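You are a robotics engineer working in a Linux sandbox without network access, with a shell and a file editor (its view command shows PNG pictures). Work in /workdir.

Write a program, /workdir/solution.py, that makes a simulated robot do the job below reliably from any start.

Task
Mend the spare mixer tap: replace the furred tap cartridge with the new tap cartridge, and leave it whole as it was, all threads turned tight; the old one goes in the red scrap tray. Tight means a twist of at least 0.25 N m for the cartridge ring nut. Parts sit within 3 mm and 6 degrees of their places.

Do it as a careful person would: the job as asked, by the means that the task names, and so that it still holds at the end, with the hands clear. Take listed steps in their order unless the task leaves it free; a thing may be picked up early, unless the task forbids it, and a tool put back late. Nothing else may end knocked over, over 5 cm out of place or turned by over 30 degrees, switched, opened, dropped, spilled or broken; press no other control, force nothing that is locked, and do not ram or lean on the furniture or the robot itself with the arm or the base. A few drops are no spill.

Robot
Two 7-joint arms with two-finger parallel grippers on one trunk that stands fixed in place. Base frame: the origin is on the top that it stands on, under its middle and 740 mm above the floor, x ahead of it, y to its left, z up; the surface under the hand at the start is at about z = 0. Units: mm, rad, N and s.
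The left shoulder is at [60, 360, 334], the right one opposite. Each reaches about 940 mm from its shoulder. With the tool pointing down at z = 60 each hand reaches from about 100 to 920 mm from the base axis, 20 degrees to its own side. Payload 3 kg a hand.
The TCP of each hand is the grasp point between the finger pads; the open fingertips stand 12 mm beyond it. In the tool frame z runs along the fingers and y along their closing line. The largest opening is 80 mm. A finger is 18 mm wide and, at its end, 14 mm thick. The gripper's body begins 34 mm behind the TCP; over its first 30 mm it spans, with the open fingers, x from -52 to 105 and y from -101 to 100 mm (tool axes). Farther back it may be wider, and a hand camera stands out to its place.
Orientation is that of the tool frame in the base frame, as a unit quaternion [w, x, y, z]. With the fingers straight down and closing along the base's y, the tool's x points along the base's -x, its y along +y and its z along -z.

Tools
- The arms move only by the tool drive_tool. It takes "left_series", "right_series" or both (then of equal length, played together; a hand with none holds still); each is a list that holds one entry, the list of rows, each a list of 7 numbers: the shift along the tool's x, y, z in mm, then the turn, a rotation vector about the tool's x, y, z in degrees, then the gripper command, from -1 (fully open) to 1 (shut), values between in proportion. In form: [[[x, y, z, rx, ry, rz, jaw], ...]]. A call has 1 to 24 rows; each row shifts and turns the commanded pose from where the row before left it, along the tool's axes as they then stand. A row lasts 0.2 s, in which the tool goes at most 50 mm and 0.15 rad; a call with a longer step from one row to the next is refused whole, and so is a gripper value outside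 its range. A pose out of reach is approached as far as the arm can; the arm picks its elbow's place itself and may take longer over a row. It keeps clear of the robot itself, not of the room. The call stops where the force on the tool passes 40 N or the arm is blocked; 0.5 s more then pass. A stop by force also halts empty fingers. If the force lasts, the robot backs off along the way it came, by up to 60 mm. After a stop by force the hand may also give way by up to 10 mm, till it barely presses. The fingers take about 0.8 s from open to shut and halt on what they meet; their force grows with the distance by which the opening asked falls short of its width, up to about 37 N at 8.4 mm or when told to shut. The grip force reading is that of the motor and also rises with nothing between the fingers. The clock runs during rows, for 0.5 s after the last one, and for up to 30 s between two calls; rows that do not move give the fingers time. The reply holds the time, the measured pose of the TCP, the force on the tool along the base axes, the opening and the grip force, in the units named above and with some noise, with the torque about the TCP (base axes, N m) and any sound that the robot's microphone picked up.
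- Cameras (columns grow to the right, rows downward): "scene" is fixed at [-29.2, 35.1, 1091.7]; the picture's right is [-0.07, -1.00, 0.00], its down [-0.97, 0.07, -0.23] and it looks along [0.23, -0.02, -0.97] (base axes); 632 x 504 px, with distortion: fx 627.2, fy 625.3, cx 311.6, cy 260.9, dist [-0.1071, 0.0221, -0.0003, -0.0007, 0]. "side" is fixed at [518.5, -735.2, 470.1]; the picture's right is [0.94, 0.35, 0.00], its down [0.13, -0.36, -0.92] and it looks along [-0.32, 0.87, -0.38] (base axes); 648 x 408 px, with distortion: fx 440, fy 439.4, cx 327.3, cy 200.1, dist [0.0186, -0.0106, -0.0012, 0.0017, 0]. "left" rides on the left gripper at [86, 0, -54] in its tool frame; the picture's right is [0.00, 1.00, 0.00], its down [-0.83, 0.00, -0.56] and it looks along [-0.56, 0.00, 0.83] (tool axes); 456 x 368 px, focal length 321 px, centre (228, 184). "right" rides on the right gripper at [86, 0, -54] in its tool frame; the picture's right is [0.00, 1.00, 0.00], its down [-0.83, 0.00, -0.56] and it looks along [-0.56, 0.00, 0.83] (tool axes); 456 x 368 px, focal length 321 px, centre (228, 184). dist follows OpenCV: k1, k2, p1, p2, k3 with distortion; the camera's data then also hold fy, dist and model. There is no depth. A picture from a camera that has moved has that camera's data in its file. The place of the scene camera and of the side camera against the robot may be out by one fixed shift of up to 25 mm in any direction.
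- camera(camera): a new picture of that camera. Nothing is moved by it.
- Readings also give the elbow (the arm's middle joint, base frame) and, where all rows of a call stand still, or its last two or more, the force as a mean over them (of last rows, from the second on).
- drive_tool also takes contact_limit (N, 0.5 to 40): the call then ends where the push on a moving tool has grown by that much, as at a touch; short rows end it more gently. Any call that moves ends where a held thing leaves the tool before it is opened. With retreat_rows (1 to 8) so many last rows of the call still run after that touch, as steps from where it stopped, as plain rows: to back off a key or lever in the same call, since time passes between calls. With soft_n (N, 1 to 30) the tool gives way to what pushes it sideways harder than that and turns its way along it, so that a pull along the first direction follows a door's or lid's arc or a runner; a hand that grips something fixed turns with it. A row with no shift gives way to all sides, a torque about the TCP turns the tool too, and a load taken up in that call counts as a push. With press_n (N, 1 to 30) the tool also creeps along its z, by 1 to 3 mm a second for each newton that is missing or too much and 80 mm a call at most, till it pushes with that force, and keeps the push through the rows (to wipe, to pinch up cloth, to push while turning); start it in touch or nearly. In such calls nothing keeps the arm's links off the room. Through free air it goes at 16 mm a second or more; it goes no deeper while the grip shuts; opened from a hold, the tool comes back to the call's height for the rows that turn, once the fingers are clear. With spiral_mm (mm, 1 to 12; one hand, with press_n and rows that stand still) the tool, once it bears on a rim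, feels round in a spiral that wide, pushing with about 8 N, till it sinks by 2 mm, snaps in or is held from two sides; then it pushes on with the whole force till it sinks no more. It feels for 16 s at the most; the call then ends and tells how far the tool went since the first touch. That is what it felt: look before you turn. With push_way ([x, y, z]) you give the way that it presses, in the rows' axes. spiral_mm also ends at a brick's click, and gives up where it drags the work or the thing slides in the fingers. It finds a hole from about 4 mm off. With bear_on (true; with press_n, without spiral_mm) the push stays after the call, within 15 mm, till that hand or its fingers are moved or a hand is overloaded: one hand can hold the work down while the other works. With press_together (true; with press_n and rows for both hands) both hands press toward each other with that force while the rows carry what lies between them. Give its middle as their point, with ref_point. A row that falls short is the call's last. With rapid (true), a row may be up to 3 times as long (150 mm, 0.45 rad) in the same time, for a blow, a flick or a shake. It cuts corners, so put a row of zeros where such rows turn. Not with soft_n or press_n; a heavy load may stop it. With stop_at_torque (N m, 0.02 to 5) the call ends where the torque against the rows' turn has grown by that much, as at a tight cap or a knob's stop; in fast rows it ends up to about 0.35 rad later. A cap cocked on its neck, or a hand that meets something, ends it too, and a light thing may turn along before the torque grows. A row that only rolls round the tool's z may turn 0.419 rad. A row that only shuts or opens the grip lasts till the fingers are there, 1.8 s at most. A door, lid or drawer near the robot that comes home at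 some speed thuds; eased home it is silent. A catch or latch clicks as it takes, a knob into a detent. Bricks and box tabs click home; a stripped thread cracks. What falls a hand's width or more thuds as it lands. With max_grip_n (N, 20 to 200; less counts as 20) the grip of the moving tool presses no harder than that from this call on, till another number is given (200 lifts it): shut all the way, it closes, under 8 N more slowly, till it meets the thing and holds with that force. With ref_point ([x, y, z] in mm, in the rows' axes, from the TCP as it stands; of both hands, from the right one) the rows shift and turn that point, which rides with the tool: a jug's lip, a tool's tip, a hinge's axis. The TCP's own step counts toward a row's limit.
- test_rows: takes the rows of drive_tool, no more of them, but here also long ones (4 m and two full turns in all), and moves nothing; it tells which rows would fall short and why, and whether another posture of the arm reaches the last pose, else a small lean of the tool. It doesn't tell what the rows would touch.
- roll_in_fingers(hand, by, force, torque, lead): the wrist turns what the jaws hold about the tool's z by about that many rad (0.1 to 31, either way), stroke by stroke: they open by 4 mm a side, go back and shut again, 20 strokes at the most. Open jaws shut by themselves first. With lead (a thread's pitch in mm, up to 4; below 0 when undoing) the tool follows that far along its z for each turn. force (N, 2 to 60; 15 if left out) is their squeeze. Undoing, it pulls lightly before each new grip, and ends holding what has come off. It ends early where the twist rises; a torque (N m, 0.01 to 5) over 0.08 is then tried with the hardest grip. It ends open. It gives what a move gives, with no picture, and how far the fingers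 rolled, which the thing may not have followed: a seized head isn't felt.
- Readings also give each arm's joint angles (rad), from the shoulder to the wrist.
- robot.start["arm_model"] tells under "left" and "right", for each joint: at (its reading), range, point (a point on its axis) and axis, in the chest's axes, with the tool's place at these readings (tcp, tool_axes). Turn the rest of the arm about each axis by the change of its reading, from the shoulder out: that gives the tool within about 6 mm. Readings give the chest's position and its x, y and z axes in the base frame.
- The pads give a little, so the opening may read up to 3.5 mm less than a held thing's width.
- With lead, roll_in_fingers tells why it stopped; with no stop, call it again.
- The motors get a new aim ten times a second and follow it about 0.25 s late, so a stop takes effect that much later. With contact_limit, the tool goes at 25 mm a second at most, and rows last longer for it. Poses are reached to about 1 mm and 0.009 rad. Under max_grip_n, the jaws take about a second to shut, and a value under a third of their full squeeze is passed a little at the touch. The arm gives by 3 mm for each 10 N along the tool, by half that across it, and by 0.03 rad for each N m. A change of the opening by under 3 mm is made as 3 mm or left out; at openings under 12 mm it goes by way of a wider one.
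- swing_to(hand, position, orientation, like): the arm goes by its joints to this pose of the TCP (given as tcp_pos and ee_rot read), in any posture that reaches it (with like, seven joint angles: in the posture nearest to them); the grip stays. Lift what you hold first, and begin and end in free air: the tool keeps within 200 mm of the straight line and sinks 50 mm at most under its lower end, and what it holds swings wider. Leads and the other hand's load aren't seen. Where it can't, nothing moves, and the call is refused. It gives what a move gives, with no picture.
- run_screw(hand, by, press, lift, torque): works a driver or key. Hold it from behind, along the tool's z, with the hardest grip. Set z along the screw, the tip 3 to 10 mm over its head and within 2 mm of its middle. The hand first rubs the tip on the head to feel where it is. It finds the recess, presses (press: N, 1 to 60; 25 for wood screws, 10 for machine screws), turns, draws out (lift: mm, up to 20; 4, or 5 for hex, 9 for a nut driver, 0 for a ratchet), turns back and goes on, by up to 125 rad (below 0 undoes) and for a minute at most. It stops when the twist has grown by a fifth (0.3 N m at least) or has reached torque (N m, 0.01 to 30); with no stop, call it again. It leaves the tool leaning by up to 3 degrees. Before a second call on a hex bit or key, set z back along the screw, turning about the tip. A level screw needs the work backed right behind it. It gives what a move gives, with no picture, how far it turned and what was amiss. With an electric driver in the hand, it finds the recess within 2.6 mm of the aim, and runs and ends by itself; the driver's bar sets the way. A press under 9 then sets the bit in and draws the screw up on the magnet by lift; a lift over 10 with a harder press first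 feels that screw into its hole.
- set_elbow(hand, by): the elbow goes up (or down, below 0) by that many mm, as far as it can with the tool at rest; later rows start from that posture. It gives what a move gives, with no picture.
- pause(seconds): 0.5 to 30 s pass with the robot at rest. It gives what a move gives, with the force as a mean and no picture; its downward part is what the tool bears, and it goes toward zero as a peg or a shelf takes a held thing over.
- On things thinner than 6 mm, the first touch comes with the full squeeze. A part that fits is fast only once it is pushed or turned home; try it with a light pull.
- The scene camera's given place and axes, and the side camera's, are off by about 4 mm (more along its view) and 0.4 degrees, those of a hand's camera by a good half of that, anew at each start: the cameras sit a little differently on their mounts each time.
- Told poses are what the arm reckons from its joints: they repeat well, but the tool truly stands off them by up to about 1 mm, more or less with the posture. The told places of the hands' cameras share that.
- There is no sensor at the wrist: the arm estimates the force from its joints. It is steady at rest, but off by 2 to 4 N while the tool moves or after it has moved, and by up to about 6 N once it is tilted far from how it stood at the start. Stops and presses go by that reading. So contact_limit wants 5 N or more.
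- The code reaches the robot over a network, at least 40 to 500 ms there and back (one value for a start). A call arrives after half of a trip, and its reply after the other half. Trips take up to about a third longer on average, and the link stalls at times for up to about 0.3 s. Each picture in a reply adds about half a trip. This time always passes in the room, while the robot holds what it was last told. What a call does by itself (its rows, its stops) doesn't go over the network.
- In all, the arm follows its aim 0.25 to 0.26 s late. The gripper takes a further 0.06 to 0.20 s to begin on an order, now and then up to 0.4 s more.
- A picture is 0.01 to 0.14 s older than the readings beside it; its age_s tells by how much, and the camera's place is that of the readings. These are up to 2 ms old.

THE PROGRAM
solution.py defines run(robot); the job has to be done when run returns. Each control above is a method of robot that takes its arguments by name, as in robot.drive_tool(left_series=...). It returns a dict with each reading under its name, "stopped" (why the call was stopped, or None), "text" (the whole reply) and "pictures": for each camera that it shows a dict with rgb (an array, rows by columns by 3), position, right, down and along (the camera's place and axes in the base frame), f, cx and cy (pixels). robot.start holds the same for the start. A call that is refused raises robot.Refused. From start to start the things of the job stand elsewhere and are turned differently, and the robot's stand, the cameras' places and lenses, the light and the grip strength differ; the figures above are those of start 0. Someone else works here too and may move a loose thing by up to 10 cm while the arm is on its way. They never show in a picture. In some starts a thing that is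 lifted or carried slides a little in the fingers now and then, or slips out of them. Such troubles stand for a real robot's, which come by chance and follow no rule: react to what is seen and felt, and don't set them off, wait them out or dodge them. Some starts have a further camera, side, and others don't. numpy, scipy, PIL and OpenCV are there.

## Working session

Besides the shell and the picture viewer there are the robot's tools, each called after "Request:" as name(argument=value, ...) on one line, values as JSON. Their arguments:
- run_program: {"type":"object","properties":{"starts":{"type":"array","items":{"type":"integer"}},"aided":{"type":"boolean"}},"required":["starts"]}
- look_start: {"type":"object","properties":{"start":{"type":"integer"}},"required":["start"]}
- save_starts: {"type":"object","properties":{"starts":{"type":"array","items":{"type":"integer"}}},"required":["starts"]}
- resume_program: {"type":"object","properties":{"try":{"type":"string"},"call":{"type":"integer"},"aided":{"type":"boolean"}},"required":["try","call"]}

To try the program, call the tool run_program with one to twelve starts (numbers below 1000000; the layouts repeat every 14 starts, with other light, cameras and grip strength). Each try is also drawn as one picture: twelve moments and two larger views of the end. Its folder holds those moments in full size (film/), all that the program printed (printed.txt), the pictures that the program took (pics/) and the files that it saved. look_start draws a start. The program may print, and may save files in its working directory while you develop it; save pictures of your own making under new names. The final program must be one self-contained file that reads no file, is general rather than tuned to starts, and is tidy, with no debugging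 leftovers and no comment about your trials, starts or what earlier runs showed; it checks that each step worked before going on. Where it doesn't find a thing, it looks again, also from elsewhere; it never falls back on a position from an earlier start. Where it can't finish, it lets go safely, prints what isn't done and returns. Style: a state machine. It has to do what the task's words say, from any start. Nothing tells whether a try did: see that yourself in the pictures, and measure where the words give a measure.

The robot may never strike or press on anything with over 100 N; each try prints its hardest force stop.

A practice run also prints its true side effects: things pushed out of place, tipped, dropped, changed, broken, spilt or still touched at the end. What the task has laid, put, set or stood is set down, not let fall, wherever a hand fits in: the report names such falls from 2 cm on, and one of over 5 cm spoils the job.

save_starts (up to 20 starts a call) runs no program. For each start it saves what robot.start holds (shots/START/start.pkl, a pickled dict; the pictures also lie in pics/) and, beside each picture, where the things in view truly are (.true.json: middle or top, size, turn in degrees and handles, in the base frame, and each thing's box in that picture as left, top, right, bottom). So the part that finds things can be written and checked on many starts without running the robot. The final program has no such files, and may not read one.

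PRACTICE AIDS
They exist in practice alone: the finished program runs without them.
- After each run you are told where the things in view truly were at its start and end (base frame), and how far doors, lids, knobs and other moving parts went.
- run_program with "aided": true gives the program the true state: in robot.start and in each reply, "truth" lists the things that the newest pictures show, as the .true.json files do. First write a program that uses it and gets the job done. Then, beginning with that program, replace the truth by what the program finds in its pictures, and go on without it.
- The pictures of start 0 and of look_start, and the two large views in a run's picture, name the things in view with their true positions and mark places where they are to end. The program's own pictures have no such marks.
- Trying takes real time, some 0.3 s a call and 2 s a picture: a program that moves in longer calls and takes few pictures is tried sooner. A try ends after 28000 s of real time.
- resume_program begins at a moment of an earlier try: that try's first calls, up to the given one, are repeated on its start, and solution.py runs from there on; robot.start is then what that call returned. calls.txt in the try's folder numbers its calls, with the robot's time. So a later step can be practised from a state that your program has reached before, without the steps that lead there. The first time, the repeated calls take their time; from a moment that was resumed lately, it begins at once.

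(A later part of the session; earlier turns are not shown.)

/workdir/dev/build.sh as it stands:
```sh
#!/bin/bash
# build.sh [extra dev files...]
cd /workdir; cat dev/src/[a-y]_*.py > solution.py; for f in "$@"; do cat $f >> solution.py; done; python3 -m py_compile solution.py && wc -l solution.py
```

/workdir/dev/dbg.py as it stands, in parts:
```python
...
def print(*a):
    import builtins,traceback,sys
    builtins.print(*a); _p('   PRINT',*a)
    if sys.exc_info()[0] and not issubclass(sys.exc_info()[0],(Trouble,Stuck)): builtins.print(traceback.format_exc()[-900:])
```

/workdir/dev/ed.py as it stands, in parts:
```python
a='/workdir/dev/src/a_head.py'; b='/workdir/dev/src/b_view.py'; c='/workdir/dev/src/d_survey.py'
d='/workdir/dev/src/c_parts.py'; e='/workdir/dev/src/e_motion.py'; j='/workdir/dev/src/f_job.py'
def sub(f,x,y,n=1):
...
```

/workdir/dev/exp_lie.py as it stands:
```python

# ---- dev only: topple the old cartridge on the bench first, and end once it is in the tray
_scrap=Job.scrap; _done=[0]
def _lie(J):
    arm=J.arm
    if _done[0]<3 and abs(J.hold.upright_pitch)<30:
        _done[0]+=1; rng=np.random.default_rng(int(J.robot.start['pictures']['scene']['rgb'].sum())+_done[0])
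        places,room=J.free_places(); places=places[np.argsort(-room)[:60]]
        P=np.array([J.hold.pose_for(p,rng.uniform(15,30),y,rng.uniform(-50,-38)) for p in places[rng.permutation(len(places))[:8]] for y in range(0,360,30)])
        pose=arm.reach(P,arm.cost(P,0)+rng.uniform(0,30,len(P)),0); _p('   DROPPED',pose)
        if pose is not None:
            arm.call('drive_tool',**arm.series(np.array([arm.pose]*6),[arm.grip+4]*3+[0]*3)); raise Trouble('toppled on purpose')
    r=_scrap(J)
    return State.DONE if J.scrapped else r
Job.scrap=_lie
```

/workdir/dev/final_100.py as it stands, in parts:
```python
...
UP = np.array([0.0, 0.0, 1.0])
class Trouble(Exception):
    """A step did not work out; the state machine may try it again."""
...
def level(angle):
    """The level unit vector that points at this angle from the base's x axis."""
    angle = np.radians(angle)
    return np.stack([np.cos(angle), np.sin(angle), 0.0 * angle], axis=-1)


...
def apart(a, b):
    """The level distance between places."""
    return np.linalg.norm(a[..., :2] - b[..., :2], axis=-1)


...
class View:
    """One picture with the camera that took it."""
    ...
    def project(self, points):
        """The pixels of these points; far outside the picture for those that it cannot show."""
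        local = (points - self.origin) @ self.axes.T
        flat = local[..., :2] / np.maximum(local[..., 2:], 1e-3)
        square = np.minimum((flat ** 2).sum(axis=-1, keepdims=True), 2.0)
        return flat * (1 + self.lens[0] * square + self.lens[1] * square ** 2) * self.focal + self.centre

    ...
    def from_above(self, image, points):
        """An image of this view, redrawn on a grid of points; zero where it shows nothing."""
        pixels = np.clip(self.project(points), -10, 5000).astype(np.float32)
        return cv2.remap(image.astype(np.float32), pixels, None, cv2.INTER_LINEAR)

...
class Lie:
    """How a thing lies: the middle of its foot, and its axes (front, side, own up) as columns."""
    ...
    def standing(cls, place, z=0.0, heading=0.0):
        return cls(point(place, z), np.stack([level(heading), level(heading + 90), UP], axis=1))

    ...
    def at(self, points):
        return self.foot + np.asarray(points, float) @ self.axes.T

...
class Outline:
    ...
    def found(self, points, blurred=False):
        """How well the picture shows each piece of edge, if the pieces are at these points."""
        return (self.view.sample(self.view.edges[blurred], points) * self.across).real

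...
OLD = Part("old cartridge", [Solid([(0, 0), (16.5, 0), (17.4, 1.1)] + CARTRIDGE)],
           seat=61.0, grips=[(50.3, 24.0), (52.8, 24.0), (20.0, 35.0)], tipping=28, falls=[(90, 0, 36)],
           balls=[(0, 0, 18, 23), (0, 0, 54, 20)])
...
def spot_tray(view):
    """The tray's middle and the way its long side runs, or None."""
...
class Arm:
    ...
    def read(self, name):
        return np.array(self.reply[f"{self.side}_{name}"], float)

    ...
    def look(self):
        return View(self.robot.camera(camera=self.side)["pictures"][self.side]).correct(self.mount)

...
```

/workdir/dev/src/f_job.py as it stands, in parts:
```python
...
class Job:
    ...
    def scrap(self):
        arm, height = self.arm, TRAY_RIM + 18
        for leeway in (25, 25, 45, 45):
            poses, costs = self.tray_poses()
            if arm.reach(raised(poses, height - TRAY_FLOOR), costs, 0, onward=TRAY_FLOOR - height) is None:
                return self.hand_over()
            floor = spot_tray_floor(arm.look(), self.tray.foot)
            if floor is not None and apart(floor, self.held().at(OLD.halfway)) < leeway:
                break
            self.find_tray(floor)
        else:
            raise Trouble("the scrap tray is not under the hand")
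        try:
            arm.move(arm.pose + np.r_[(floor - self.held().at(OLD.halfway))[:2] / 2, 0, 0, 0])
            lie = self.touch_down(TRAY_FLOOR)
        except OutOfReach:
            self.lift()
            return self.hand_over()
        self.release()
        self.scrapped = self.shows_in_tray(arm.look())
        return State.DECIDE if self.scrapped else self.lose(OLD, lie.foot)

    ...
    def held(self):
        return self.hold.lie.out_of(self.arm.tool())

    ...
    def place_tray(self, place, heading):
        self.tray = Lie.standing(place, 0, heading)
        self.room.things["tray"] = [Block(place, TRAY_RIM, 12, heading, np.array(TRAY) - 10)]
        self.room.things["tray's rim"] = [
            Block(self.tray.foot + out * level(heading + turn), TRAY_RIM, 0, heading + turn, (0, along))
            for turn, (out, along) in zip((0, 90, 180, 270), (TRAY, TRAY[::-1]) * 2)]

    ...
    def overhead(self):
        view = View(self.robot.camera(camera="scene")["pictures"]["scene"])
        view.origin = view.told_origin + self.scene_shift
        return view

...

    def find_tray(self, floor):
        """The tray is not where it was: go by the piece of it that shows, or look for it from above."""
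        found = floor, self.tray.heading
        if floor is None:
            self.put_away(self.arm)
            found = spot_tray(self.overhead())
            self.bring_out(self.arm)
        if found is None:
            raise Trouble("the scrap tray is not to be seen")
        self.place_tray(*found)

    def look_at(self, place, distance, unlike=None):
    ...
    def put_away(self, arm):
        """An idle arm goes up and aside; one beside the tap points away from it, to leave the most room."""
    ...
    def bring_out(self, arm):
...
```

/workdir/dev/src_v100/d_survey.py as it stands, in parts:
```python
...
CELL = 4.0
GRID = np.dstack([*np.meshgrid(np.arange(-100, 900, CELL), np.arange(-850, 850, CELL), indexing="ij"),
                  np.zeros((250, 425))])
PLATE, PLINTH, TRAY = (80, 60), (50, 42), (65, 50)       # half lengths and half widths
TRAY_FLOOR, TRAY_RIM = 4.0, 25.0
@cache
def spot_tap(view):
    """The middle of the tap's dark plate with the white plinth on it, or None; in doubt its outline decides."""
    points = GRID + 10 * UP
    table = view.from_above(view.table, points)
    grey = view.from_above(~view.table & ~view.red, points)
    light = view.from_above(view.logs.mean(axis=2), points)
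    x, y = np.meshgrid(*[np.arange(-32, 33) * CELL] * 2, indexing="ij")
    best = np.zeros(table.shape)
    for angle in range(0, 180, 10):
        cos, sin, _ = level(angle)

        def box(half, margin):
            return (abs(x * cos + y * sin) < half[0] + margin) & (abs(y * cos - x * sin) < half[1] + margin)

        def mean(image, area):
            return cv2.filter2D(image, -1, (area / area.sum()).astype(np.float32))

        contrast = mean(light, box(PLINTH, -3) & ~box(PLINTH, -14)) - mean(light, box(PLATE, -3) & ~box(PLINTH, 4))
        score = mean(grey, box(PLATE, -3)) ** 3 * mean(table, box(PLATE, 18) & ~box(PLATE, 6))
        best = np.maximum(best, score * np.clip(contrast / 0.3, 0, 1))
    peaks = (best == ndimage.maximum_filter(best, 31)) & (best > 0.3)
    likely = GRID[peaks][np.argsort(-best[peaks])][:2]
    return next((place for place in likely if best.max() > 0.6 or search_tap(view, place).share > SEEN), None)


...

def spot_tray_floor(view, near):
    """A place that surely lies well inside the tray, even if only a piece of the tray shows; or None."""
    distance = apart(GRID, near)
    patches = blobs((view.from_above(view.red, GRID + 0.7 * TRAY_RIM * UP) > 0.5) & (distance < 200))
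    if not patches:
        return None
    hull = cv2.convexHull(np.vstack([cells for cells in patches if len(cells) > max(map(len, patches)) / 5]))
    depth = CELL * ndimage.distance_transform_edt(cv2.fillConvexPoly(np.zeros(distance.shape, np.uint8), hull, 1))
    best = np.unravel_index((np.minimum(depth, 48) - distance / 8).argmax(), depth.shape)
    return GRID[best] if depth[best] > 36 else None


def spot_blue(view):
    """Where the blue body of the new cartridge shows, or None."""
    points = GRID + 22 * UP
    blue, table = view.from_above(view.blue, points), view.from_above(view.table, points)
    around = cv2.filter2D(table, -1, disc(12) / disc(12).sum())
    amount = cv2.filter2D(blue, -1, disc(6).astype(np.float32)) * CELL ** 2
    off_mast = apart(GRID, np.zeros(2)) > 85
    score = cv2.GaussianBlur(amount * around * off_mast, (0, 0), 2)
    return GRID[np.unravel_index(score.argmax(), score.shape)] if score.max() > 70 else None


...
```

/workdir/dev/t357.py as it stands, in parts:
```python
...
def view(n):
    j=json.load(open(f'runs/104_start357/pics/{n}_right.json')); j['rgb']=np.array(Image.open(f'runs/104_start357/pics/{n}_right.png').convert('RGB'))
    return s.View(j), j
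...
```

```bash
cd /workdir && python3 - <<'E'
def sub(path, old, new):
    t=open(path).read(); assert t.count(old)==1,(path,old,t.count(old)); open(path,'w').write(t.replace(old,new))
D='dev/src/d_survey.py'
t=open(D).read()
a=t.index('def spot_tray_floor'); b=t.index('def spot_blue')
new='''def spot_tray_again(view, tray):
    """The tray's middle and heading, as near to its last lie as the piece of it that shows allows; or None."""
    distance = apart(GRID, tray.foot)
    red, table = (view.from_above(pixels, GRID + TRAY_RIM * UP) for pixels in (view.red, view.table))
    fits = []
    for turn in range(-90, 90, 5):
        area = rectangle(TRAY, tray.heading + turn).astype(np.float32)
        filled = cv2.filter2D(red - table, -1, area / area.sum())
        score = np.where(distance < 150, filled - distance / 2000 - abs(turn) / 2000, -1)
        best = np.unravel_index(score.argmax(), score.shape)
        fits.append((score[best], GRID[best], tray.heading + turn))
    score, place, heading = max(fits, key=lambda found: found[0])
    return (place, heading) if score > 0.2 else None


'''
open(D,'w').write(t[:a]+new+t[b:])
sub(D,'''@cache
def spot_tap(view):''','''def rectangle(half, heading, margin=0.0):
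    """The cells of a rectangle with these half sides, in the middle of a small piece of the grid."""
    x, y = np.meshgrid(*[np.arange(-32, 33) * CELL] * 2, indexing="ij")
    cos, sin, _ = level(heading)
    return (abs(x * cos + y * sin) < half[0] + margin) & (abs(y * cos - x * sin) < half[1] + margin)


@cache
def spot_tap(view):''')
sub(D,'''    x, y = np.meshgrid(*[np.arange(-32, 33) * CELL] * 2, indexing="ij")
    best = np.zeros(table.shape)
    for angle in range(0, 180, 10):
        cos, sin, _ = level(angle)

        def box(half, margin):
            return (abs(x * cos + y * sin) < half[0] + margin) & (abs(y * cos - x * sin) < half[1] + margin)
''','''    best = np.zeros(table.shape)
    for angle in range(0, 180, 10):
        def box(half, margin):
            return rectangle(half, angle, margin)
''')
E
cat dev/src/[a-y]_*.py > dev/cand.py
cat > dev/t_tray.py <<'E'
import pickle,sys,time,numpy as np,cv2,importlib.util
np.set_printoptions(precision=0,suppress=True)
def load(p):
    spec=importlib.util.spec_from_file_location('s',p); s=importlib.util.module_from_spec(spec); spec.loader.exec_module(s); return s
s=load('dev/cand.py'); old=load('dev/final_100.py')
rng=np.random.default_rng(0); ims=[]
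for o in pickle.load(open('dev/tray_set.pkl','rb')):
    p=dict(o['pic']); p['rgb']=cv2.imdecode(p['rgb'],1)[...,::-1]; v=s.View(p)
    if not o['tray']: continue
    t=o['tray'][0]; c=np.array(t.get('centre') or t['top'],float); c[2]=0
    row=[]
    for off,turn in ((0,0),(6,3),(30,0),(60,15),(100,30)):
        prior=s.Lie.standing(c+off*s.level(rng.uniform(0,360)),0,t['yaw']+turn*rng.choice([-1,1]))
        t0=time.process_time(); r=s.spot_tray_again(v,prior); dt=time.process_time()-t0
        row.append('  none  ' if r is None else f"{s.apart(r[0],c):3.0f}/{(r[1]-t['yaw']+90)%180-90:4.0f}")
    f=old.spot_tray_floor(old.View(p),c)
    print(o['f'][5:18],o['n'],' | '.join(row),' old',None if f is None else round(float(s.apart(f,c))),f'{dt:.2f}s')
E
python3 dev/t_tray.py
```

```text
055_start57/l 190   2/   0 |   2/   2 |   2/   0 |   2/   0 |   2/   0  old 2 0.19s
055_start71/l 179   2/   0 |   2/   2 |   2/   0 |   2/   0 |   2/   0  old 2 0.19s
055_start79/l 181   1/   0 |   1/   3 |   1/   0 |   1/   0 |   1/   0  old 1 0.19s
055_start81/l 181   2/   0 |   2/  -2 |   2/   0 |   2/   0 |   2/   0  old 2 0.19s
056_start55/l 256   4/   0 |   4/   2 |   4/   0 |   4/   0 |   2/   0  old 2 0.20s
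056_start70/l 188   2/   0 |   2/  -2 |   2/   0 |   2/   0 |   2/   0  old 2 0.19s
056_start72/l 238   3/   0 |   3/   2 |   3/   0 |   3/   0 |   3/   0  old 1 0.20s
057_start76/l 179   2/   0 |   2/  -2 |   2/   0 |   2/   0 |   2/   0  old 2 0.19s
057_start77/l 194   5/   5 |   5/  -3 |   5/   5 |   5/   5 |   5/   5  old 2 0.20s
105_start348/ 269   1/   0 |   1/  -2 |   1/   0 |   1/   0 |   1/   0  old 21 0.19s
105_start348/ 272   1/   0 |   1/  -2 |   3/   0 |   1/   0 |   1/   0  old 29 0.20s
105_start349/ 239   2/   0 |   2/   2 |   2/   0 |   2/   0 |   2/   0  old 26 0.20s
105_start349/ 294   7/   0 |   7/  -2 |   7/   0 |   7/   0 |   7/   0  old 19 0.19s
105_start349/ 375   1/   0 |   1/   2 |   1/   0 |   5/   0 |   none    old None 0.20s
105_start349/ 383   1/   0 |   1/   2 |   1/   0 |   1/   0 |   1/   0  old 27 0.20s
105_start349/ 387   5/   0 |   1/   2 |   5/   0 |   5/   0 |   none    old None 0.20s
105_start349/ 530   1/   0 |   1/   2 |   1/   0 |   1/   0 |   1/   0  old 23 0.20s
105_start350/ 204   2/  -5 |   2/  -2 |   2/  -5 |   2/  -5 |   2/   0  old 2 0.20s
105_start351/ 202   2/   0 |   2/   3 |   2/   0 |   2/   0 |   2/   0  old 22 0.20s
105_start351/ 206   2/   0 |   2/   2 |   2/   0 |   2/   0 |   2/   0  old None 0.20s
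105_start351/ 218   2/   0 |   2/   2 |   2/   0 |   2/   0 |   2/   0  old 22 0.20s
105_start352/ 233   5/   0 |   5/   2 |   5/   0 |   5/   0 |   5/   0  old 21 0.19s
105_start352/ 236   5/   0 |   5/   2 |   5/   0 |   5/   0 |   5/   0  old 33 0.19s
105_start353/ 237   1/   0 |   1/   2 |   1/   0 |   1/   0 |   1/   0  old 26 0.19s
105_start353/ 240   1/   0 |   1/   2 |   1/   0 |   1/   0 |   none    old 31 0.19s
105_start353/ 291   1/  -5 |   1/  -2 |   1/  -5 |   1/  -5 |   1/  -5  old 6 0.20s
105_start354/ 240   1/   0 |   1/   2 |   1/   0 |   1/   0 |   1/   0  old 18 0.20s
105_start354/ 243   1/   0 |   1/  -2 |   1/   0 |   1/   0 |   1/   0  old 26 0.20s
105_start355/ 198   2/   0 |   2/   2 |   2/   0 |   2/   0 |   2/   0  old 16 0.20s
105_start356/ 202   2/   0 |   2/  -2 |   2/   0 |   2/   0 |   2/   0  old 7 0.19s
105_start357/ 191   2/   0 |   2/  -3 |   2/   0 |   2/  -5 |   2/   0  old 2 0.19s
105_start358/ 191   2/   0 |   2/  -3 |   2/   0 |   2/   0 |   2/  -5  old 2 0.20s
105_start359/ 208   3/   0 |   3/   3 |   3/   0 |   3/   0 |   3/   0  old 8 0.20s
```

```bash
cd /workdir && python3 - <<'E'
def sub(path, old, new):
    t=open(path).read(); assert t.count(old)==1,(path,old,t.count(old)); open(path,'w').write(t.replace(old,new))
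J='dev/src/f_job.py'
sub(J,'for leeway in (25, 25, 45, 45):','for leeway in (12, 12, 25, 25):')
sub(J,'''            floor = spot_tray_floor(arm.look(), self.tray.foot)
            if floor is not None and apart(floor, self.held().at(OLD.halfway)) < leeway:
                break
            self.find_tray(floor)
''','''            seen = spot_tray_again(arm.look(), self.tray)
            if seen and apart(seen[0], self.tray.foot) < leeway:
                break
            self.place_tray(*(seen or self.find_tray()))
''')
sub(J,'(floor - self.held().at(OLD.halfway))','(seen[0] - self.held().at(OLD.halfway))')
sub(J,'''    def find_tray(self, floor):
        """The tray is not where it was: go by the piece of it that shows, or look for it from above."""
        found = floor, self.tray.heading
        if floor is None:
            self.put_away(self.arm)
            found = spot_tray(self.overhead())
            self.bring_out(self.arm)
        if found is None:
            raise Trouble("the scrap tray is not to be seen")
        self.place_tray(*found)
''','''    def find_tray(self):
        """The tray is not where it was: look for it from above. Returns its middle and heading."""
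        self.put_away(self.arm)
        found = spot_tray(self.overhead())
        self.bring_out(self.arm)
        if found is None:
            raise Trouble("the scrap tray is not to be seen")
        return found
''')
E
cat dev/src/[a-y]_*.py > dev/cand.py; diff dev/final_100.py dev/cand.py
cat > dev/t_tray2.py <<'E'
import pickle,numpy as np,cv2,importlib.util
src=open('dev/cand.py').read().replace('return (place, heading) if score > 0.2 else None','return place, heading, score')
import types; s=types.ModuleType('s'); exec(src,s.__dict__)
res=[]
for o in pickle.load(open('dev/tray_set.pkl','rb')):
    p=dict(o['pic']); p['rgb']=cv2.imdecode(p['rgb'],1)[...,::-1]; v=s.View(p)
    r,d,a=v.axes; tcp=v.origin-86*(-0.83*d-0.56*a)+54*(-0.56*d+0.83*a)
    place,h,sc=s.spot_tray_again(v,s.Lie.standing(tcp,0,90))
    place,h,sc=s.spot_tray_again(v,s.Lie.standing(place,0,h))
    T=s.Lie.standing(place,25,h); im=v.rgb.copy()
    e=np.linspace(-1,1,40); pts=np.vstack([np.c_[65*e,50+0*e],np.c_[65*e,-50+0*e],np.c_[65+0*e,50*e],np.c_[-65+0*e,50*e]])
    for q in v.project(T.at(np.c_[pts,np.zeros(len(pts))])): cv2.circle(im,tuple(int(x) for x in np.clip(q,-99,999)),2,(0,255,255),-1)
    cv2.putText(im,f"{o['f'][5:17]} {sc:.2f}",(5,20),0,0.6,(255,255,0),2); res.append((sc,im))
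res.sort(key=lambda x:x[0]); print(np.round([r[0] for r in res],2))
ims=[cv2.resize(r[1],(304,245)) for r in res[:12]+res[30:90:10]]
cv2.imwrite('dev/m_tray.png',np.vstack([np.hstack(ims[i:i+6]) for i in (0,6,12)])[...,::-1])
E
python3 dev/t_tray2.py
```

```text
449a450
>         self.halfway = UP * self.skin[:, 2].max() / 2      # the middle of its whole height
507a509,515
> def rectangle(half, heading, margin=0.0):
>     """The cells of a rectangle with these half sides, in the middle of a small piece of the grid."""
>     x, y = np.meshgrid(*[np.arange(-32, 33) * CELL] * 2, indexing="ij")
>     cos, sin, _ = level(heading)
>     return (abs(x * cos + y * sin) < half[0] + margin) & (abs(y * cos - x * sin) < half[1] + margin)
> 
> 
515d522
<     x, y = np.meshgrid(*[np.arange(-32, 33) * CELL] * 2, indexing="ij")
518,519d524
<         cos, sin, _ = level(angle)
< 
521c526
<             return (abs(x * cos + y * sin) < half[0] + margin) & (abs(y * cos - x * sin) < half[1] + margin)
---
>             return rectangle(half, angle, margin)
551,560c556,568
< def spot_tray_floor(view, near):
<     """A place that surely lies well inside the tray, even if only a piece of the tray shows; or None."""
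<     distance = apart(GRID, near)
<     patches = blobs((view.from_above(view.red, GRID + 0.7 * TRAY_RIM * UP) > 0.5) & (distance < 200))
<     if not patches:
<         return None
<     hull = cv2.convexHull(np.vstack([cells for cells in patches if len(cells) > max(map(len, patches)) / 5]))
<     depth = CELL * ndimage.distance_transform_edt(cv2.fillConvexPoly(np.zeros(distance.shape, np.uint8), hull, 1))
<     best = np.unravel_index((np.minimum(depth, 48) - distance / 8).argmax(), depth.shape)
<     return GRID[best] if depth[best] > 36 else None
---
> def spot_tray_again(view, tray):
>     """The tray's middle and heading, as near to its last lie as the piece of it that shows allows; or None."""
>     distance = apart(GRID, tray.foot)
>     red, table = (view.from_above(pixels, GRID + TRAY_RIM * UP) for pixels in (view.red, view.table))
>     fits = []
>     for turn in range(-90, 90, 5):
>         area = rectangle(TRAY, tray.heading + turn).astype(np.float32)
>         filled = cv2.filter2D(red - table, -1, area / area.sum())
>         score = np.where(distance < 150, filled - distance / 2000 - abs(turn) / 2000, -1)
>         best = np.unravel_index(score.argmax(), score.shape)
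>         fits.append((score[best], GRID[best], tray.heading + turn))
>     score, place, heading = max(fits, key=lambda found: found[0])
>     return (place, heading) if score > 0.2 else None
1318c1326
<         for leeway in (25, 25, 45, 45):
---
>         for leeway in (12, 12, 25, 25):
1322,1323c1330,1331
<             floor = spot_tray_floor(arm.look(), self.tray.foot)
<             if floor is not None and apart(floor, self.held().at(OLD.middle)) < leeway:
---
>             seen = spot_tray_again(arm.look(), self.tray)
>             if seen and apart(seen[0], self.tray.foot) < leeway:
1325c1333
<             self.find_tray(floor)
---
>             self.place_tray(*(seen or self.find_tray()))
1329c1337
<             arm.move(arm.pose + np.r_[(floor - self.held().at(OLD.middle))[:2] / 2, 0, 0, 0])
---
>             arm.move(arm.pose + np.r_[(seen[0] - self.held().at(OLD.halfway))[:2] / 2, 0, 0, 0])
1650,1656c1658,1662
<     def find_tray(self, floor):
<         """The tray is not where it was: go by the piece of it that shows, or look for it from above."""
<         found = floor, self.tray.heading
<         if floor is None:
<             self.put_away(self.arm)
<             found = spot_tray(self.overhead())
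<             self.bring_out(self.arm)
---
>     def find_tray(self):
>         """The tray is not where it was: look for it from above. Returns its middle and heading."""
>         self.put_away(self.arm)
>         found = spot_tray(self.overhead())
>         self.bring_out(self.arm)
1659c1665
<         self.place_tray(*found)
---
>         return found
1804c1810
<         places = lie.at([part.middle, (0, 0, part.skin[:, 2].max() / 2)])
---
>         places = lie.at([part.middle, part.halfway])
1857c1863,1865
<                 poses.append(self.hold.pose_for(place, TRAY_FLOOR, outward + twist, pitch))
---
>                 pose = self.hold.pose_for(place, TRAY_FLOOR, outward + twist, pitch)
>                 pose[:2] += (place - self.hold.lie.out_of(Lie.of_tool(pose)).at(OLD.halfway))[:2]
>                 poses.append(pose)
[0.25 0.25 0.26 0.28 0.3  0.33 0.37 0.4  0.44 0.44 0.45 0.48 0.48 0.49
 0.51 0.51 0.52 0.53 0.54 0.55 0.56 0.57 0.57 0.57 0.59 0.61 0.63 0.64
 0.64 0.65 0.65 0.65 0.65 0.66 0.66 0.66 0.66 0.66 0.67 0.68 0.68 0.68
 0.68 0.68 0.68 0.68 0.68 0.68 0.68 0.69 0.69 0.69 0.69 0.69 0.69 0.69
 0.69 0.69 0.69 0.7  0.7  0.7  0.71 0.71 0.72 0.72 0.72 0.72 0.72 0.72
 0.72 0.73 0.73 0.73 0.73 0.73 0.73 0.75 0.75 0.76 0.76 0.76 0.76 0.76
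 0.76 0.76 0.77 0.78 0.79 0.8  0.8 ]
```

View /workdir/dev/m_tray.png

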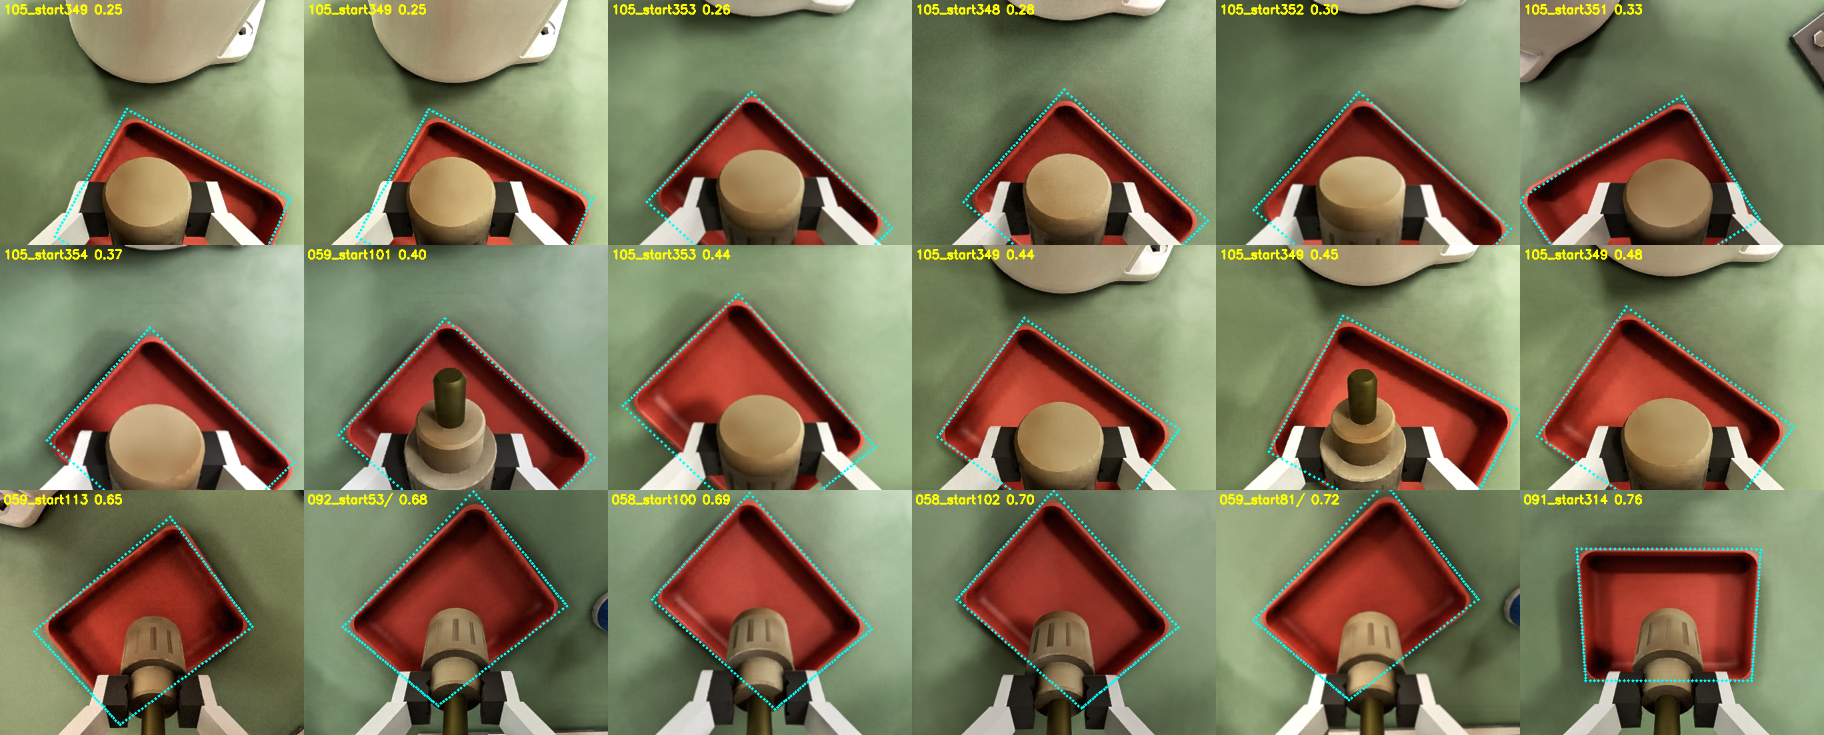

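```bash
cd /workdir && dev/build.sh dev/log.py dev/dbg.py dev/exp_lie.py
```

```text
2121 solution.py
```

Request:
run_program(starts=[348,349,350,351,352,353,354,355,356,357,358,359], aided=true)

```text
start 348: the program ran to its end; ended at 402 s after 246 calls; force stops 0; side effects: none; picture: runs/106_start348/film.png
truly, at the start (base frame, mm): new tap cartridge middle [206.0, 60.0, 34.0], turned -70.0 degrees; cartridge ring nut middle [210.0, 290.0, 96.0], turned 180.0 degrees; mixer lever middle [210.0, 324.0, 129.0], turned 180.0 degrees; scrap dish top [205.0, -210.0, 4.0], turned -90.0 degrees; hobby tool box lid middle [634.0, 640.0, 167.0], turned to -0.0 degrees (shut 0.0, open 105.0); leaflet middle [552.0, 187.0, 133.0], turned -91.0 degrees; hobby tool box middle [635.0, 640.0, 62.0], turned -90.0 degrees; third socket switch middle [758.0, -255.0, 287.0], turned to -7.0 degrees (shut -7.0, open 7.0)
truly, at the end (base frame, mm): new tap cartridge middle [206.0, 60.0, 34.0], turned -70.0 degrees; cartridge ring nut middle [140.0, 156.0, 13.0], turned 114.0 degrees; mixer lever middle [326.0, 175.0, 16.0], turned 146.0 degrees; furred tap cartridge middle [212.0, -210.0, 21.0], turned 136.0 degrees; scrap dish top [205.0, -210.0, 4.0], turned -90.0 degrees; red scrap tray middle [205.0, -210.0, 13.0], turned -90.0 degrees
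truly, parts that move: hobby tool box lid turns from 0 (shut) to 105 (open) degrees: -0 at the start, -0 to -0 on the way, -0 at the end; third socket switch turns from -7 (shut) to 7 (open) degrees: -7 at the start, -7 to -7 on the way, -7 at the end; fourth socket switch turns from -7 (shut) to 7 (open) degrees: 7 at the start, 7 to 7 on the way, 7 at the end
scrap: toppled on purpose
Looking for the old cartridge.

start 349: the program ran to its end; ended at 549 s after 325 calls; force stops 0; side effects: none; picture: runs/106_start349/film.png
truly, at the start (base frame, mm): new tap cartridge middle [131.0, 57.0, 34.0], turned -92.0 degrees; cartridge ring nut middle [210.0, 240.0, 96.0], turned 180.0 degrees; mixer lever middle [210.0, 274.0, 129.0], turned 180.0 degrees; scrap dish top [205.0, -260.0, 4.0], turned -90.0 degrees; leaflet middle [552.0, 52.0, 133.0], turned -94.0 degrees; hobby tool box lid middle [634.0, 590.0, 167.0], turned to -0.0 degrees (shut 0.0, open 105.0)
truly, at the end (base frame, mm): new tap cartridge middle [131.0, 57.0, 34.0], turned -92.0 degrees; cartridge ring nut middle [380.0, 314.0, 13.0], turned 107.0 degrees; mixer lever middle [294.0, 100.0, 16.0], turned 139.0 degrees; furred tap cartridge middle [201.0, -267.0, 21.0], turned 133.0 degrees; scrap dish top [205.0, -260.0, 4.0], turned -90.0 degrees; red scrap tray middle [205.0, -260.0, 13.0], turned -90.0 degrees; fourth socket switch middle [758.0, -335.0, 287.0], turned to 7.0 degrees (shut -7.0, open 7.0); third socket switch middle [758.0, -305.0, 287.0], turned to -7.0 degrees (shut -7.0, open 7.0)
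truly, parts that move: hobby tool box lid turns from 0 (shut) to 105 (open) degrees: -0 at the start, -0 to -0 on the way, -0 at the end; fourth socket switch turns from -7 (shut) to 7 (open) degrees: 7 at the start, 7 to 7 on the way, 7 at the end; third socket switch turns from -7 (shut) to 7 (open) degrees: -7 at the start, -7 to -7 on the way, -7 at the end
fetch: the part has slipped
Looking for the old cartridge.
fetch: the part has slipped
Looking for the old cartridge.
scrap: toppled on purpose
Looking for the old cartridge.
scrap: the part has slipped
Looking for the old cartridge.
Looking for the old cartridge.

start 350: the program ran to its end; ended at 345 s after 202 calls; force stops 0; side effects: none; picture: runs/106_start350/film.png
truly, at the start (base frame, mm): new tap cartridge middle [171.0, -5.0, 34.0], turned -99.0 degrees; cartridge ring nut middle [260.0, 240.0, 96.0], turned 180.0 degrees; mixer lever middle [260.0, 274.0, 129.0], turned 180.0 degrees; scrap dish top [255.0, -260.0, 4.0], turned -90.0 degrees; leaflet middle [572.0, 45.0, 133.0], turned -94.0 degrees; hobby tool box lid middle [684.0, 590.0, 167.0], turned to -0.0 degrees (shut 0.0, open 105.0); hobby tool box middle [685.0, 590.0, 62.0], turned -90.0 degrees
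truly, at the end (base frame, mm): new tap cartridge middle [171.0, -5.0, 34.0], turned -99.0 degrees; cartridge ring nut middle [392.0, 314.0, 13.0], turned -56.0 degrees; mixer lever middle [337.0, 80.0, 16.0], turned 150.0 degrees; furred tap cartridge middle [266.0, -253.0, 21.0], turned -121.0 degrees; scrap dish top [262.0, -256.0, 4.0], turned -89.0 degrees; red scrap tray middle [262.0, -256.0, 13.0], turned -89.0 degrees; leaflet middle [572.0, 45.0, 133.0], turned -94.0 degrees
truly, parts that move: hobby tool box lid turns from 0 (shut) to 105 (open) degrees: -0 at the start, -0 to -0 on the way, -0 at the end; third socket switch turns from -7 (shut) to 7 (open) degrees: -7 at the start, -7 to -7 on the way, -7 at the end; fourth socket switch turns from -7 (shut) to 7 (open) degrees: 7 at the start, 7 to 7 on the way, 7 at the end
scrap: toppled on purpose
Looking for the old cartridge.

start 351: the program ran to its end; ended at 337 s after 210 calls; force stops 0; side effects: none; picture: runs/106_start351/film.png
truly, at the start (base frame, mm): new tap cartridge middle [250.0, 476.0, 34.0], turned -90.0 degrees; cartridge ring nut middle [354.0, 339.0, 96.0], turned 135.0 degrees; mixer lever middle [377.0, 363.0, 129.0], turned 135.0 degrees; scrap dish top [162.0, 190.0, 4.0], turned 37.0 degrees; leaflet middle [380.0, 26.0, 133.0], turned -134.0 degrees; red scrap tray middle [162.0, 190.0, 13.0], turned 37.0 degrees
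truly, at the end (base frame, mm): new tap cartridge middle [250.0, 476.0, 34.0], turned -90.0 degrees; cartridge ring nut middle [608.0, 375.0, 13.0], turned -109.0 degrees; mixer lever middle [523.0, 523.0, 16.0], turned 99.0 degrees; furred tap cartridge middle [165.0, 197.0, 21.0], turned 2.0 degrees; scrap dish top [162.0, 190.0, 4.0], turned 37.0 degrees; red scrap tray middle [162.0, 190.0, 13.0], turned 37.0 degrees; leaflet middle [380.0, 26.0, 133.0], turned -134.0 degrees; third socket switch middle [356.0, -434.0, 287.0], turned to -7.0 degrees (shut -7.0, open 7.0); fourth socket switch middle [335.0, -455.0, 287.0], turned to 7.0 degrees (shut -7.0, open 7.0)
truly, parts that move: third socket switch turns from -7 (shut) to 7 (open) degrees: -7 at the start, -7 to -7 on the way, -7 at the end; fourth socket switch turns from -7 (shut) to 7 (open) degrees: 7 at the start, 7 to 7 on the way, 7 at the end; hobby tool box lid turns from 0 (shut) to 105 (open) degrees: -0 at the start, -0 to -0 on the way, -0 at the end
scrap: toppled on purpose
Looking for the old cartridge.

start 352: the program ran to its end; ended at 468 s after 248 calls; force stops 0; side effects: none; picture: runs/106_start352/film.png
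truly, at the start (base frame, mm): new tap cartridge middle [336.0, 303.0, 34.0], turned -82.0 degrees; cartridge ring nut middle [210.0, 290.0, 96.0], turned 180.0 degrees; mixer lever middle [210.0, 324.0, 129.0], turned 180.0 degrees; scrap dish top [205.0, -210.0, 4.0], turned -90.0 degrees; leaflet middle [547.0, 103.0, 133.0], turned -82.0 degrees; hobby tool box lid middle [634.0, 640.0, 167.0], turned to -0.0 degrees (shut 0.0, open 105.0); third socket switch middle [758.0, -255.0, 287.0], turned to -7.0 degrees (shut -7.0, open 7.0); fourth socket switch middle [758.0, -285.0, 287.0], turned to 7.0 degrees (shut -7.0, open 7.0)
truly, at the end (base frame, mm): new tap cartridge middle [336.0, 303.0, 34.0], turned -82.0 degrees; cartridge ring nut middle [187.0, 62.0, 13.0], turned 94.0 degrees; mixer lever middle [299.0, 154.0, 16.0], turned 122.0 degrees; furred tap cartridge middle [207.0, -207.0, 21.0], turned 135.0 degrees; scrap dish top [205.0, -210.0, 4.0], turned -90.0 degrees; red scrap tray middle [205.0, -210.0, 13.0], turned -90.0 degrees; leaflet middle [547.0, 103.0, 133.0], turned -82.0 degrees
truly, parts that move: hobby tool box lid turns from 0 (shut) to 105 (open) degrees: -0 at the start, -0 to -0 on the way, -0 at the end; third socket switch turns from -7 (shut) to 7 (open) degrees: -7 at the start, -7 to -7 on the way, -7 at the end; fourth socket switch turns from -7 (shut) to 7 (open) degrees: 7 at the start, 7 to 7 on the way, 7 at the end
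scrap: toppled on purpose
Looking for the old cartridge.

start 353: the program ran to its end; ended at 358 s after 241 calls; force stops 0; side effects: none; picture: runs/106_start353/film.png
truly, at the start (base frame, mm): new tap cartridge middle [148.0, 132.0, 34.0], turned -26.0 degrees; cartridge ring nut middle [210.0, 290.0, 96.0], turned 180.0 degrees; mixer lever middle [210.0, 324.0, 129.0], turned 180.0 degrees; scrap dish top [205.0, -210.0, 4.0], turned -90.0 degrees; leaflet middle [515.0, 194.0, 133.0], turned -78.0 degrees; hobby tool box lid middle [634.0, 640.0, 167.0], turned to -0.0 degrees (shut 0.0, open 105.0); third socket switch middle [758.0, -255.0, 287.0], turned to -7.0 degrees (shut -7.0, open 7.0); fourth socket switch middle [758.0, -285.0, 287.0], turned to 7.0 degrees (shut -7.0, open 7.0); hobby tool box middle [635.0, 640.0, 62.0], turned -90.0 degrees
truly, at the end (base frame, mm): new tap cartridge middle [148.0, 132.0, 34.0], turned -26.0 degrees; cartridge ring nut middle [260.0, 14.0, 13.0], turned 113.0 degrees; mixer lever middle [305.0, 131.0, 16.0], turned 106.0 degrees; furred tap cartridge middle [197.0, -207.0, 21.0], turned 138.0 degrees; scrap dish top [202.0, -209.0, 4.0], turned -90.0 degrees; red scrap tray middle [202.0, -209.0, 13.0], turned -90.0 degrees
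truly, parts that move: hobby tool box lid turns from 0 (shut) to 105 (open) degrees: -0 at the start, -0 to -0 on the way, -0 at the end; third socket switch turns from -7 (shut) to 7 (open) degrees: -7 at the start, -7 to -7 on the way, -7 at the end; fourth socket switch turns from -7 (shut) to 7 (open) degrees: 7 at the start, 7 to 7 on the way, 7 at the end
scrap: toppled on purpose
Looking for the old cartridge.

start 354: the program ran to its end; ended at 410 s after 255 calls; force stops 0; side effects: none; picture: runs/106_start354/film.png
truly, at the start (base frame, mm): new tap cartridge middle [216.0, 175.0, 34.0], turned -125.0 degrees; cartridge ring nut middle [210.0, 290.0, 96.0], turned 180.0 degrees; mixer lever middle [210.0, 324.0, 129.0], turned 180.0 degrees; scrap dish top [205.0, -210.0, 4.0], turned -90.0 degrees; leaflet middle [576.0, 159.0, 133.0], turned -79.0 degrees; hobby tool box lid middle [634.0, 640.0, 167.0], turned to -0.0 degrees (shut 0.0, open 105.0); hobby tool box middle [635.0, 640.0, 62.0], turned -90.0 degrees; third socket switch middle [758.0, -255.0, 287.0], turned to -7.0 degrees (shut -7.0, open 7.0)
truly, at the end (base frame, mm): new tap cartridge middle [216.0, 175.0, 34.0], turned -125.0 degrees; cartridge ring nut middle [355.0, 243.0, 13.0], turned 53.0 degrees; mixer lever middle [225.0, 69.0, 16.0], turned 126.0 degrees; furred tap cartridge middle [203.0, -207.0, 21.0], turned 136.0 degrees; scrap dish top [205.0, -210.0, 4.0], turned -90.0 degrees; red scrap tray middle [205.0, -210.0, 13.0], turned -90.0 degrees
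truly, parts that move: hobby tool box lid turns from 0 (shut) to 105 (open) degrees: -0 at the start, -0 to -0 on the way, -0 at the end; third socket switch turns from -7 (shut) to 7 (open) degrees: -7 at the start, -7 to -7 on the way, -7 at the end; fourth socket switch turns from -7 (shut) to 7 (open) degrees: 7 at the start, 7 to 7 on the way, 7 at the end
scrap: toppled on purpose
Looking for the old cartridge.

start 355: the program ran to its end; ended at 390 s after 202 calls; force stops 0; side effects: none; picture: runs/106_start355/film.png
truly, at the start (base frame, mm): new tap cartridge middle [127.0, 31.0, 34.0], turned 96.0 degrees; cartridge ring nut middle [260.0, 240.0, 96.0], turned -180.0 degrees; mixer lever middle [260.0, 274.0, 129.0], turned -180.0 degrees; scrap dish top [255.0, -260.0, 4.0], turned -90.0 degrees; leaflet middle [632.0, 128.0, 133.0], turned -105.0 degrees; hobby tool box lid middle [684.0, 590.0, 167.0], turned to -0.0 degrees (shut 0.0, open 105.0)
truly, at the end (base frame, mm): new tap cartridge middle [127.0, 31.0, 34.0], turned 96.0 degrees; cartridge ring nut middle [295.0, 87.0, 13.0], turned -175.0 degrees; mixer lever middle [426.0, 322.0, 16.0], turned 162.0 degrees; furred tap cartridge middle [255.0, -258.0, 21.0], turned 118.0 degrees; scrap dish top [255.0, -260.0, 4.0], turned -90.0 degrees; red scrap tray middle [255.0, -260.0, 13.0], turned -90.0 degrees
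truly, parts that move: hobby tool box lid turns from 0 (shut) to 105 (open) degrees: -0 at the start, -0 to -0 on the way, -0 at the end; fourth socket switch turns from -7 (shut) to 7 (open) degrees: 7 at the start, 7 to 7 on the way, 7 at the end; third socket switch turns from -7 (shut) to 7 (open) degrees: -7 at the start, -7 to -7 on the way, -7 at the end
scrap: toppled on purpose
Looking for the old cartridge.

start 356: the program ran to its end; ended at 374 s after 217 calls; force stops 0; side effects: none; picture: runs/106_start356/film.png
truly, at the start (base frame, mm): new tap cartridge middle [193.0, -54.0, 34.0], turned -52.0 degrees; cartridge ring nut middle [260.0, 140.0, 96.0], turned -180.0 degrees; mixer lever middle [260.0, 174.0, 129.0], turned -180.0 degrees; scrap dish top [255.0, -360.0, 4.0], turned -90.0 degrees; hobby tool box lid middle [684.0, 490.0, 167.0], turned to -0.0 degrees (shut 0.0, open 105.0); leaflet middle [564.0, 37.0, 133.0], turned -98.0 degrees; third socket switch middle [809.0, -405.0, 287.0], turned to -7.0 degrees (shut -7.0, open 7.0); fourth socket switch middle [809.0, -435.0, 287.0], turned to 7.0 degrees (shut -7.0, open 7.0); hobby tool box middle [685.0, 490.0, 62.0], turned -90.0 degrees
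truly, at the end (base frame, mm): new tap cartridge middle [193.0, -54.0, 34.0], turned -52.0 degrees; cartridge ring nut middle [319.0, -10.0, 13.0], turned -175.0 degrees; mixer lever middle [362.0, 358.0, 16.0], turned 170.0 degrees; furred tap cartridge middle [260.0, -357.0, 21.0], turned 91.0 degrees; scrap dish top [255.0, -360.0, 4.0], turned -90.0 degrees; red scrap tray middle [255.0, -360.0, 13.0], turned -90.0 degrees
truly, parts that move: hobby tool box lid turns from 0 (shut) to 105 (open) degrees: -0 at the start, -0 to -0 on the way, -0 at the end; third socket switch turns from -7 (shut) to 7 (open) degrees: -7 at the start, -7 to -7 on the way, -7 at the end; fourth socket switch turns from -7 (shut) to 7 (open) degrees: 7 at the start, 7 to 7 on the way, 7 at the end
scrap: toppled on purpose
Looking for the old cartridge.

start 357: the program ran to its end; ended at 361 s after 218 calls; force stops 0; side effects: none; picture: runs/106_start357/film.png
truly, at the start (base frame, mm): new tap cartridge middle [103.0, 79.0, 34.0], turned 28.0 degrees; cartridge ring nut middle [260.0, 140.0, 96.0], turned -180.0 degrees; mixer lever middle [260.0, 174.0, 129.0], turned -180.0 degrees; scrap dish top [255.0, -360.0, 4.0], turned -90.0 degrees; hobby tool box lid middle [684.0, 490.0, 167.0], turned to -0.0 degrees (shut 0.0, open 105.0); leaflet middle [553.0, -47.0, 133.0], turned -87.0 degrees; hobby tool box middle [685.0, 490.0, 62.0], turned -90.0 degrees
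truly, at the end (base frame, mm): new tap cartridge middle [103.0, 79.0, 34.0], turned 28.0 degrees; cartridge ring nut middle [273.0, -10.0, 13.0], turned -151.0 degrees; mixer lever middle [392.0, 333.0, 16.0], turned 162.0 degrees; furred tap cartridge middle [250.0, -358.0, 21.0], turned -89.0 degrees; scrap dish top [255.0, -360.0, 4.0], turned -90.0 degrees; red scrap tray middle [255.0, -360.0, 13.0], turned -90.0 degrees; leaflet middle [553.0, -47.0, 133.0], turned -87.0 degrees
truly, parts that move: hobby tool box lid turns from 0 (shut) to 105 (open) degrees: -0 at the start, -0 to -0 on the way, -0 at the end; fourth socket switch turns from -7 (shut) to 7 (open) degrees: 7 at the start, 7 to 7 on the way, 7 at the end
scrap: toppled on purpose
Looking for the old cartridge.
Looking for the old cartridge.

start 358: the program ran to its end; ended at 589 s after 368 calls; force stops 0; side effects: scrap dish was pushed out of place; picture: runs/106_start358/film.png
truly, at the start (base frame, mm): new tap cartridge middle [138.0, 120.0, 34.0], turned 155.0 degrees; cartridge ring nut middle [260.0, 240.0, 96.0], turned -180.0 degrees; mixer lever middle [260.0, 274.0, 129.0], turned -180.0 degrees; scrap dish top [255.0, -260.0, 4.0], turned -90.0 degrees; leaflet middle [560.0, 53.0, 133.0], turned -83.0 degrees; hobby tool box lid middle [684.0, 590.0, 167.0], turned to -0.0 degrees (shut 0.0, open 105.0); hobby tool box middle [685.0, 590.0, 62.0], turned -90.0 degrees
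truly, at the end (base frame, mm): new tap cartridge middle [138.0, 120.0, 34.0], turned 155.0 degrees; cartridge ring nut middle [237.0, -22.0, 13.0], turned -175.0 degrees; mixer lever middle [341.0, 88.0, 16.0], turned 142.0 degrees; furred tap cartridge middle [216.0, -155.0, 21.0], turned 143.0 degrees; scrap dish top [211.0, -154.0, 4.0], turned -141.0 degrees; red scrap tray middle [211.0, -154.0, 13.0], turned -141.0 degrees; leaflet middle [560.0, 53.0, 133.0], turned -83.0 degrees
truly, parts that move: hobby tool box lid turns from 0 (shut) to 105 (open) degrees: -0 at the start, -0 to -0 on the way, -0 at the end; third socket switch turns from -7 (shut) to 7 (open) degrees: -7 at the start, -7 to -7 on the way, -7 at the end; fourth socket switch turns from -7 (shut) to 7 (open) degrees: 7 at the start, 7 to 7 on the way, 7 at the end
scrap: toppled on purpose
Looking for the old cartridge.
scrap: the part has slipped
Looking for the old cartridge.
scrap: the part has slipped
Looking for the old cartridge.
fetch: something is in the way of the old cartridge
fetch: something is in the way of the old cartridge
fetch: something is in the way of the old cartridge
fetch: something is in the way of the old cartridge
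fetch: something is in the way of the old cartridge
fetch: something is in the way of the old cartridge
fetch: something is in the way of the old cartridge
fetch: something is in the way of the old cartridge

start 359: the program ran to its end; ended at 370 s after 200 calls; force stops 0; side effects: none; picture: runs/106_start359/film.png
truly, at the start (base frame, mm): new tap cartridge middle [385.0, 228.0, 34.0], turned -133.0 degrees; cartridge ring nut middle [260.0, 140.0, 96.0], turned 180.0 degrees; mixer lever middle [260.0, 174.0, 129.0], turned 180.0 degrees; scrap dish top [185.0, -42.0, 4.0], turned -96.0 degrees; leaflet middle [619.0, 41.0, 133.0], turned -107.0 degrees; hobby tool box lid middle [684.0, 490.0, 167.0], turned to -0.0 degrees (shut 0.0, open 105.0)
truly, at the end (base frame, mm): new tap cartridge middle [385.0, 228.0, 34.0], turned -133.0 degrees; cartridge ring nut middle [344.0, -59.0, 13.0], turned 166.0 degrees; mixer lever middle [425.0, 56.0, 16.0], turned 102.0 degrees; furred tap cartridge middle [192.0, -38.0, 21.0], turned -142.0 degrees; scrap dish top [192.0, -40.0, 4.0], turned -95.0 degrees; red scrap tray middle [192.0, -40.0, 13.0], turned -95.0 degrees; leaflet middle [619.0, 41.0, 133.0], turned -107.0 degrees
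truly, parts that move: hobby tool box lid turns from 0 (shut) to 105 (open) degrees: -0 at the start, -0 to -0 on the way, -0 at the end; third socket switch turns from -7 (shut) to 7 (open) degrees: -7 at the start, -7 to -7 on the way, -7 at the end; fourth socket switch turns from -7 (shut) to 7 (open) degrees: 7 at the start, 7 to 7 on the way, 7 at the end
scrap: toppled on purpose
Looking for the old cartridge.
```

```bash
cd /workdir && dev/build.sh
```

```text
2017 solution.py
```

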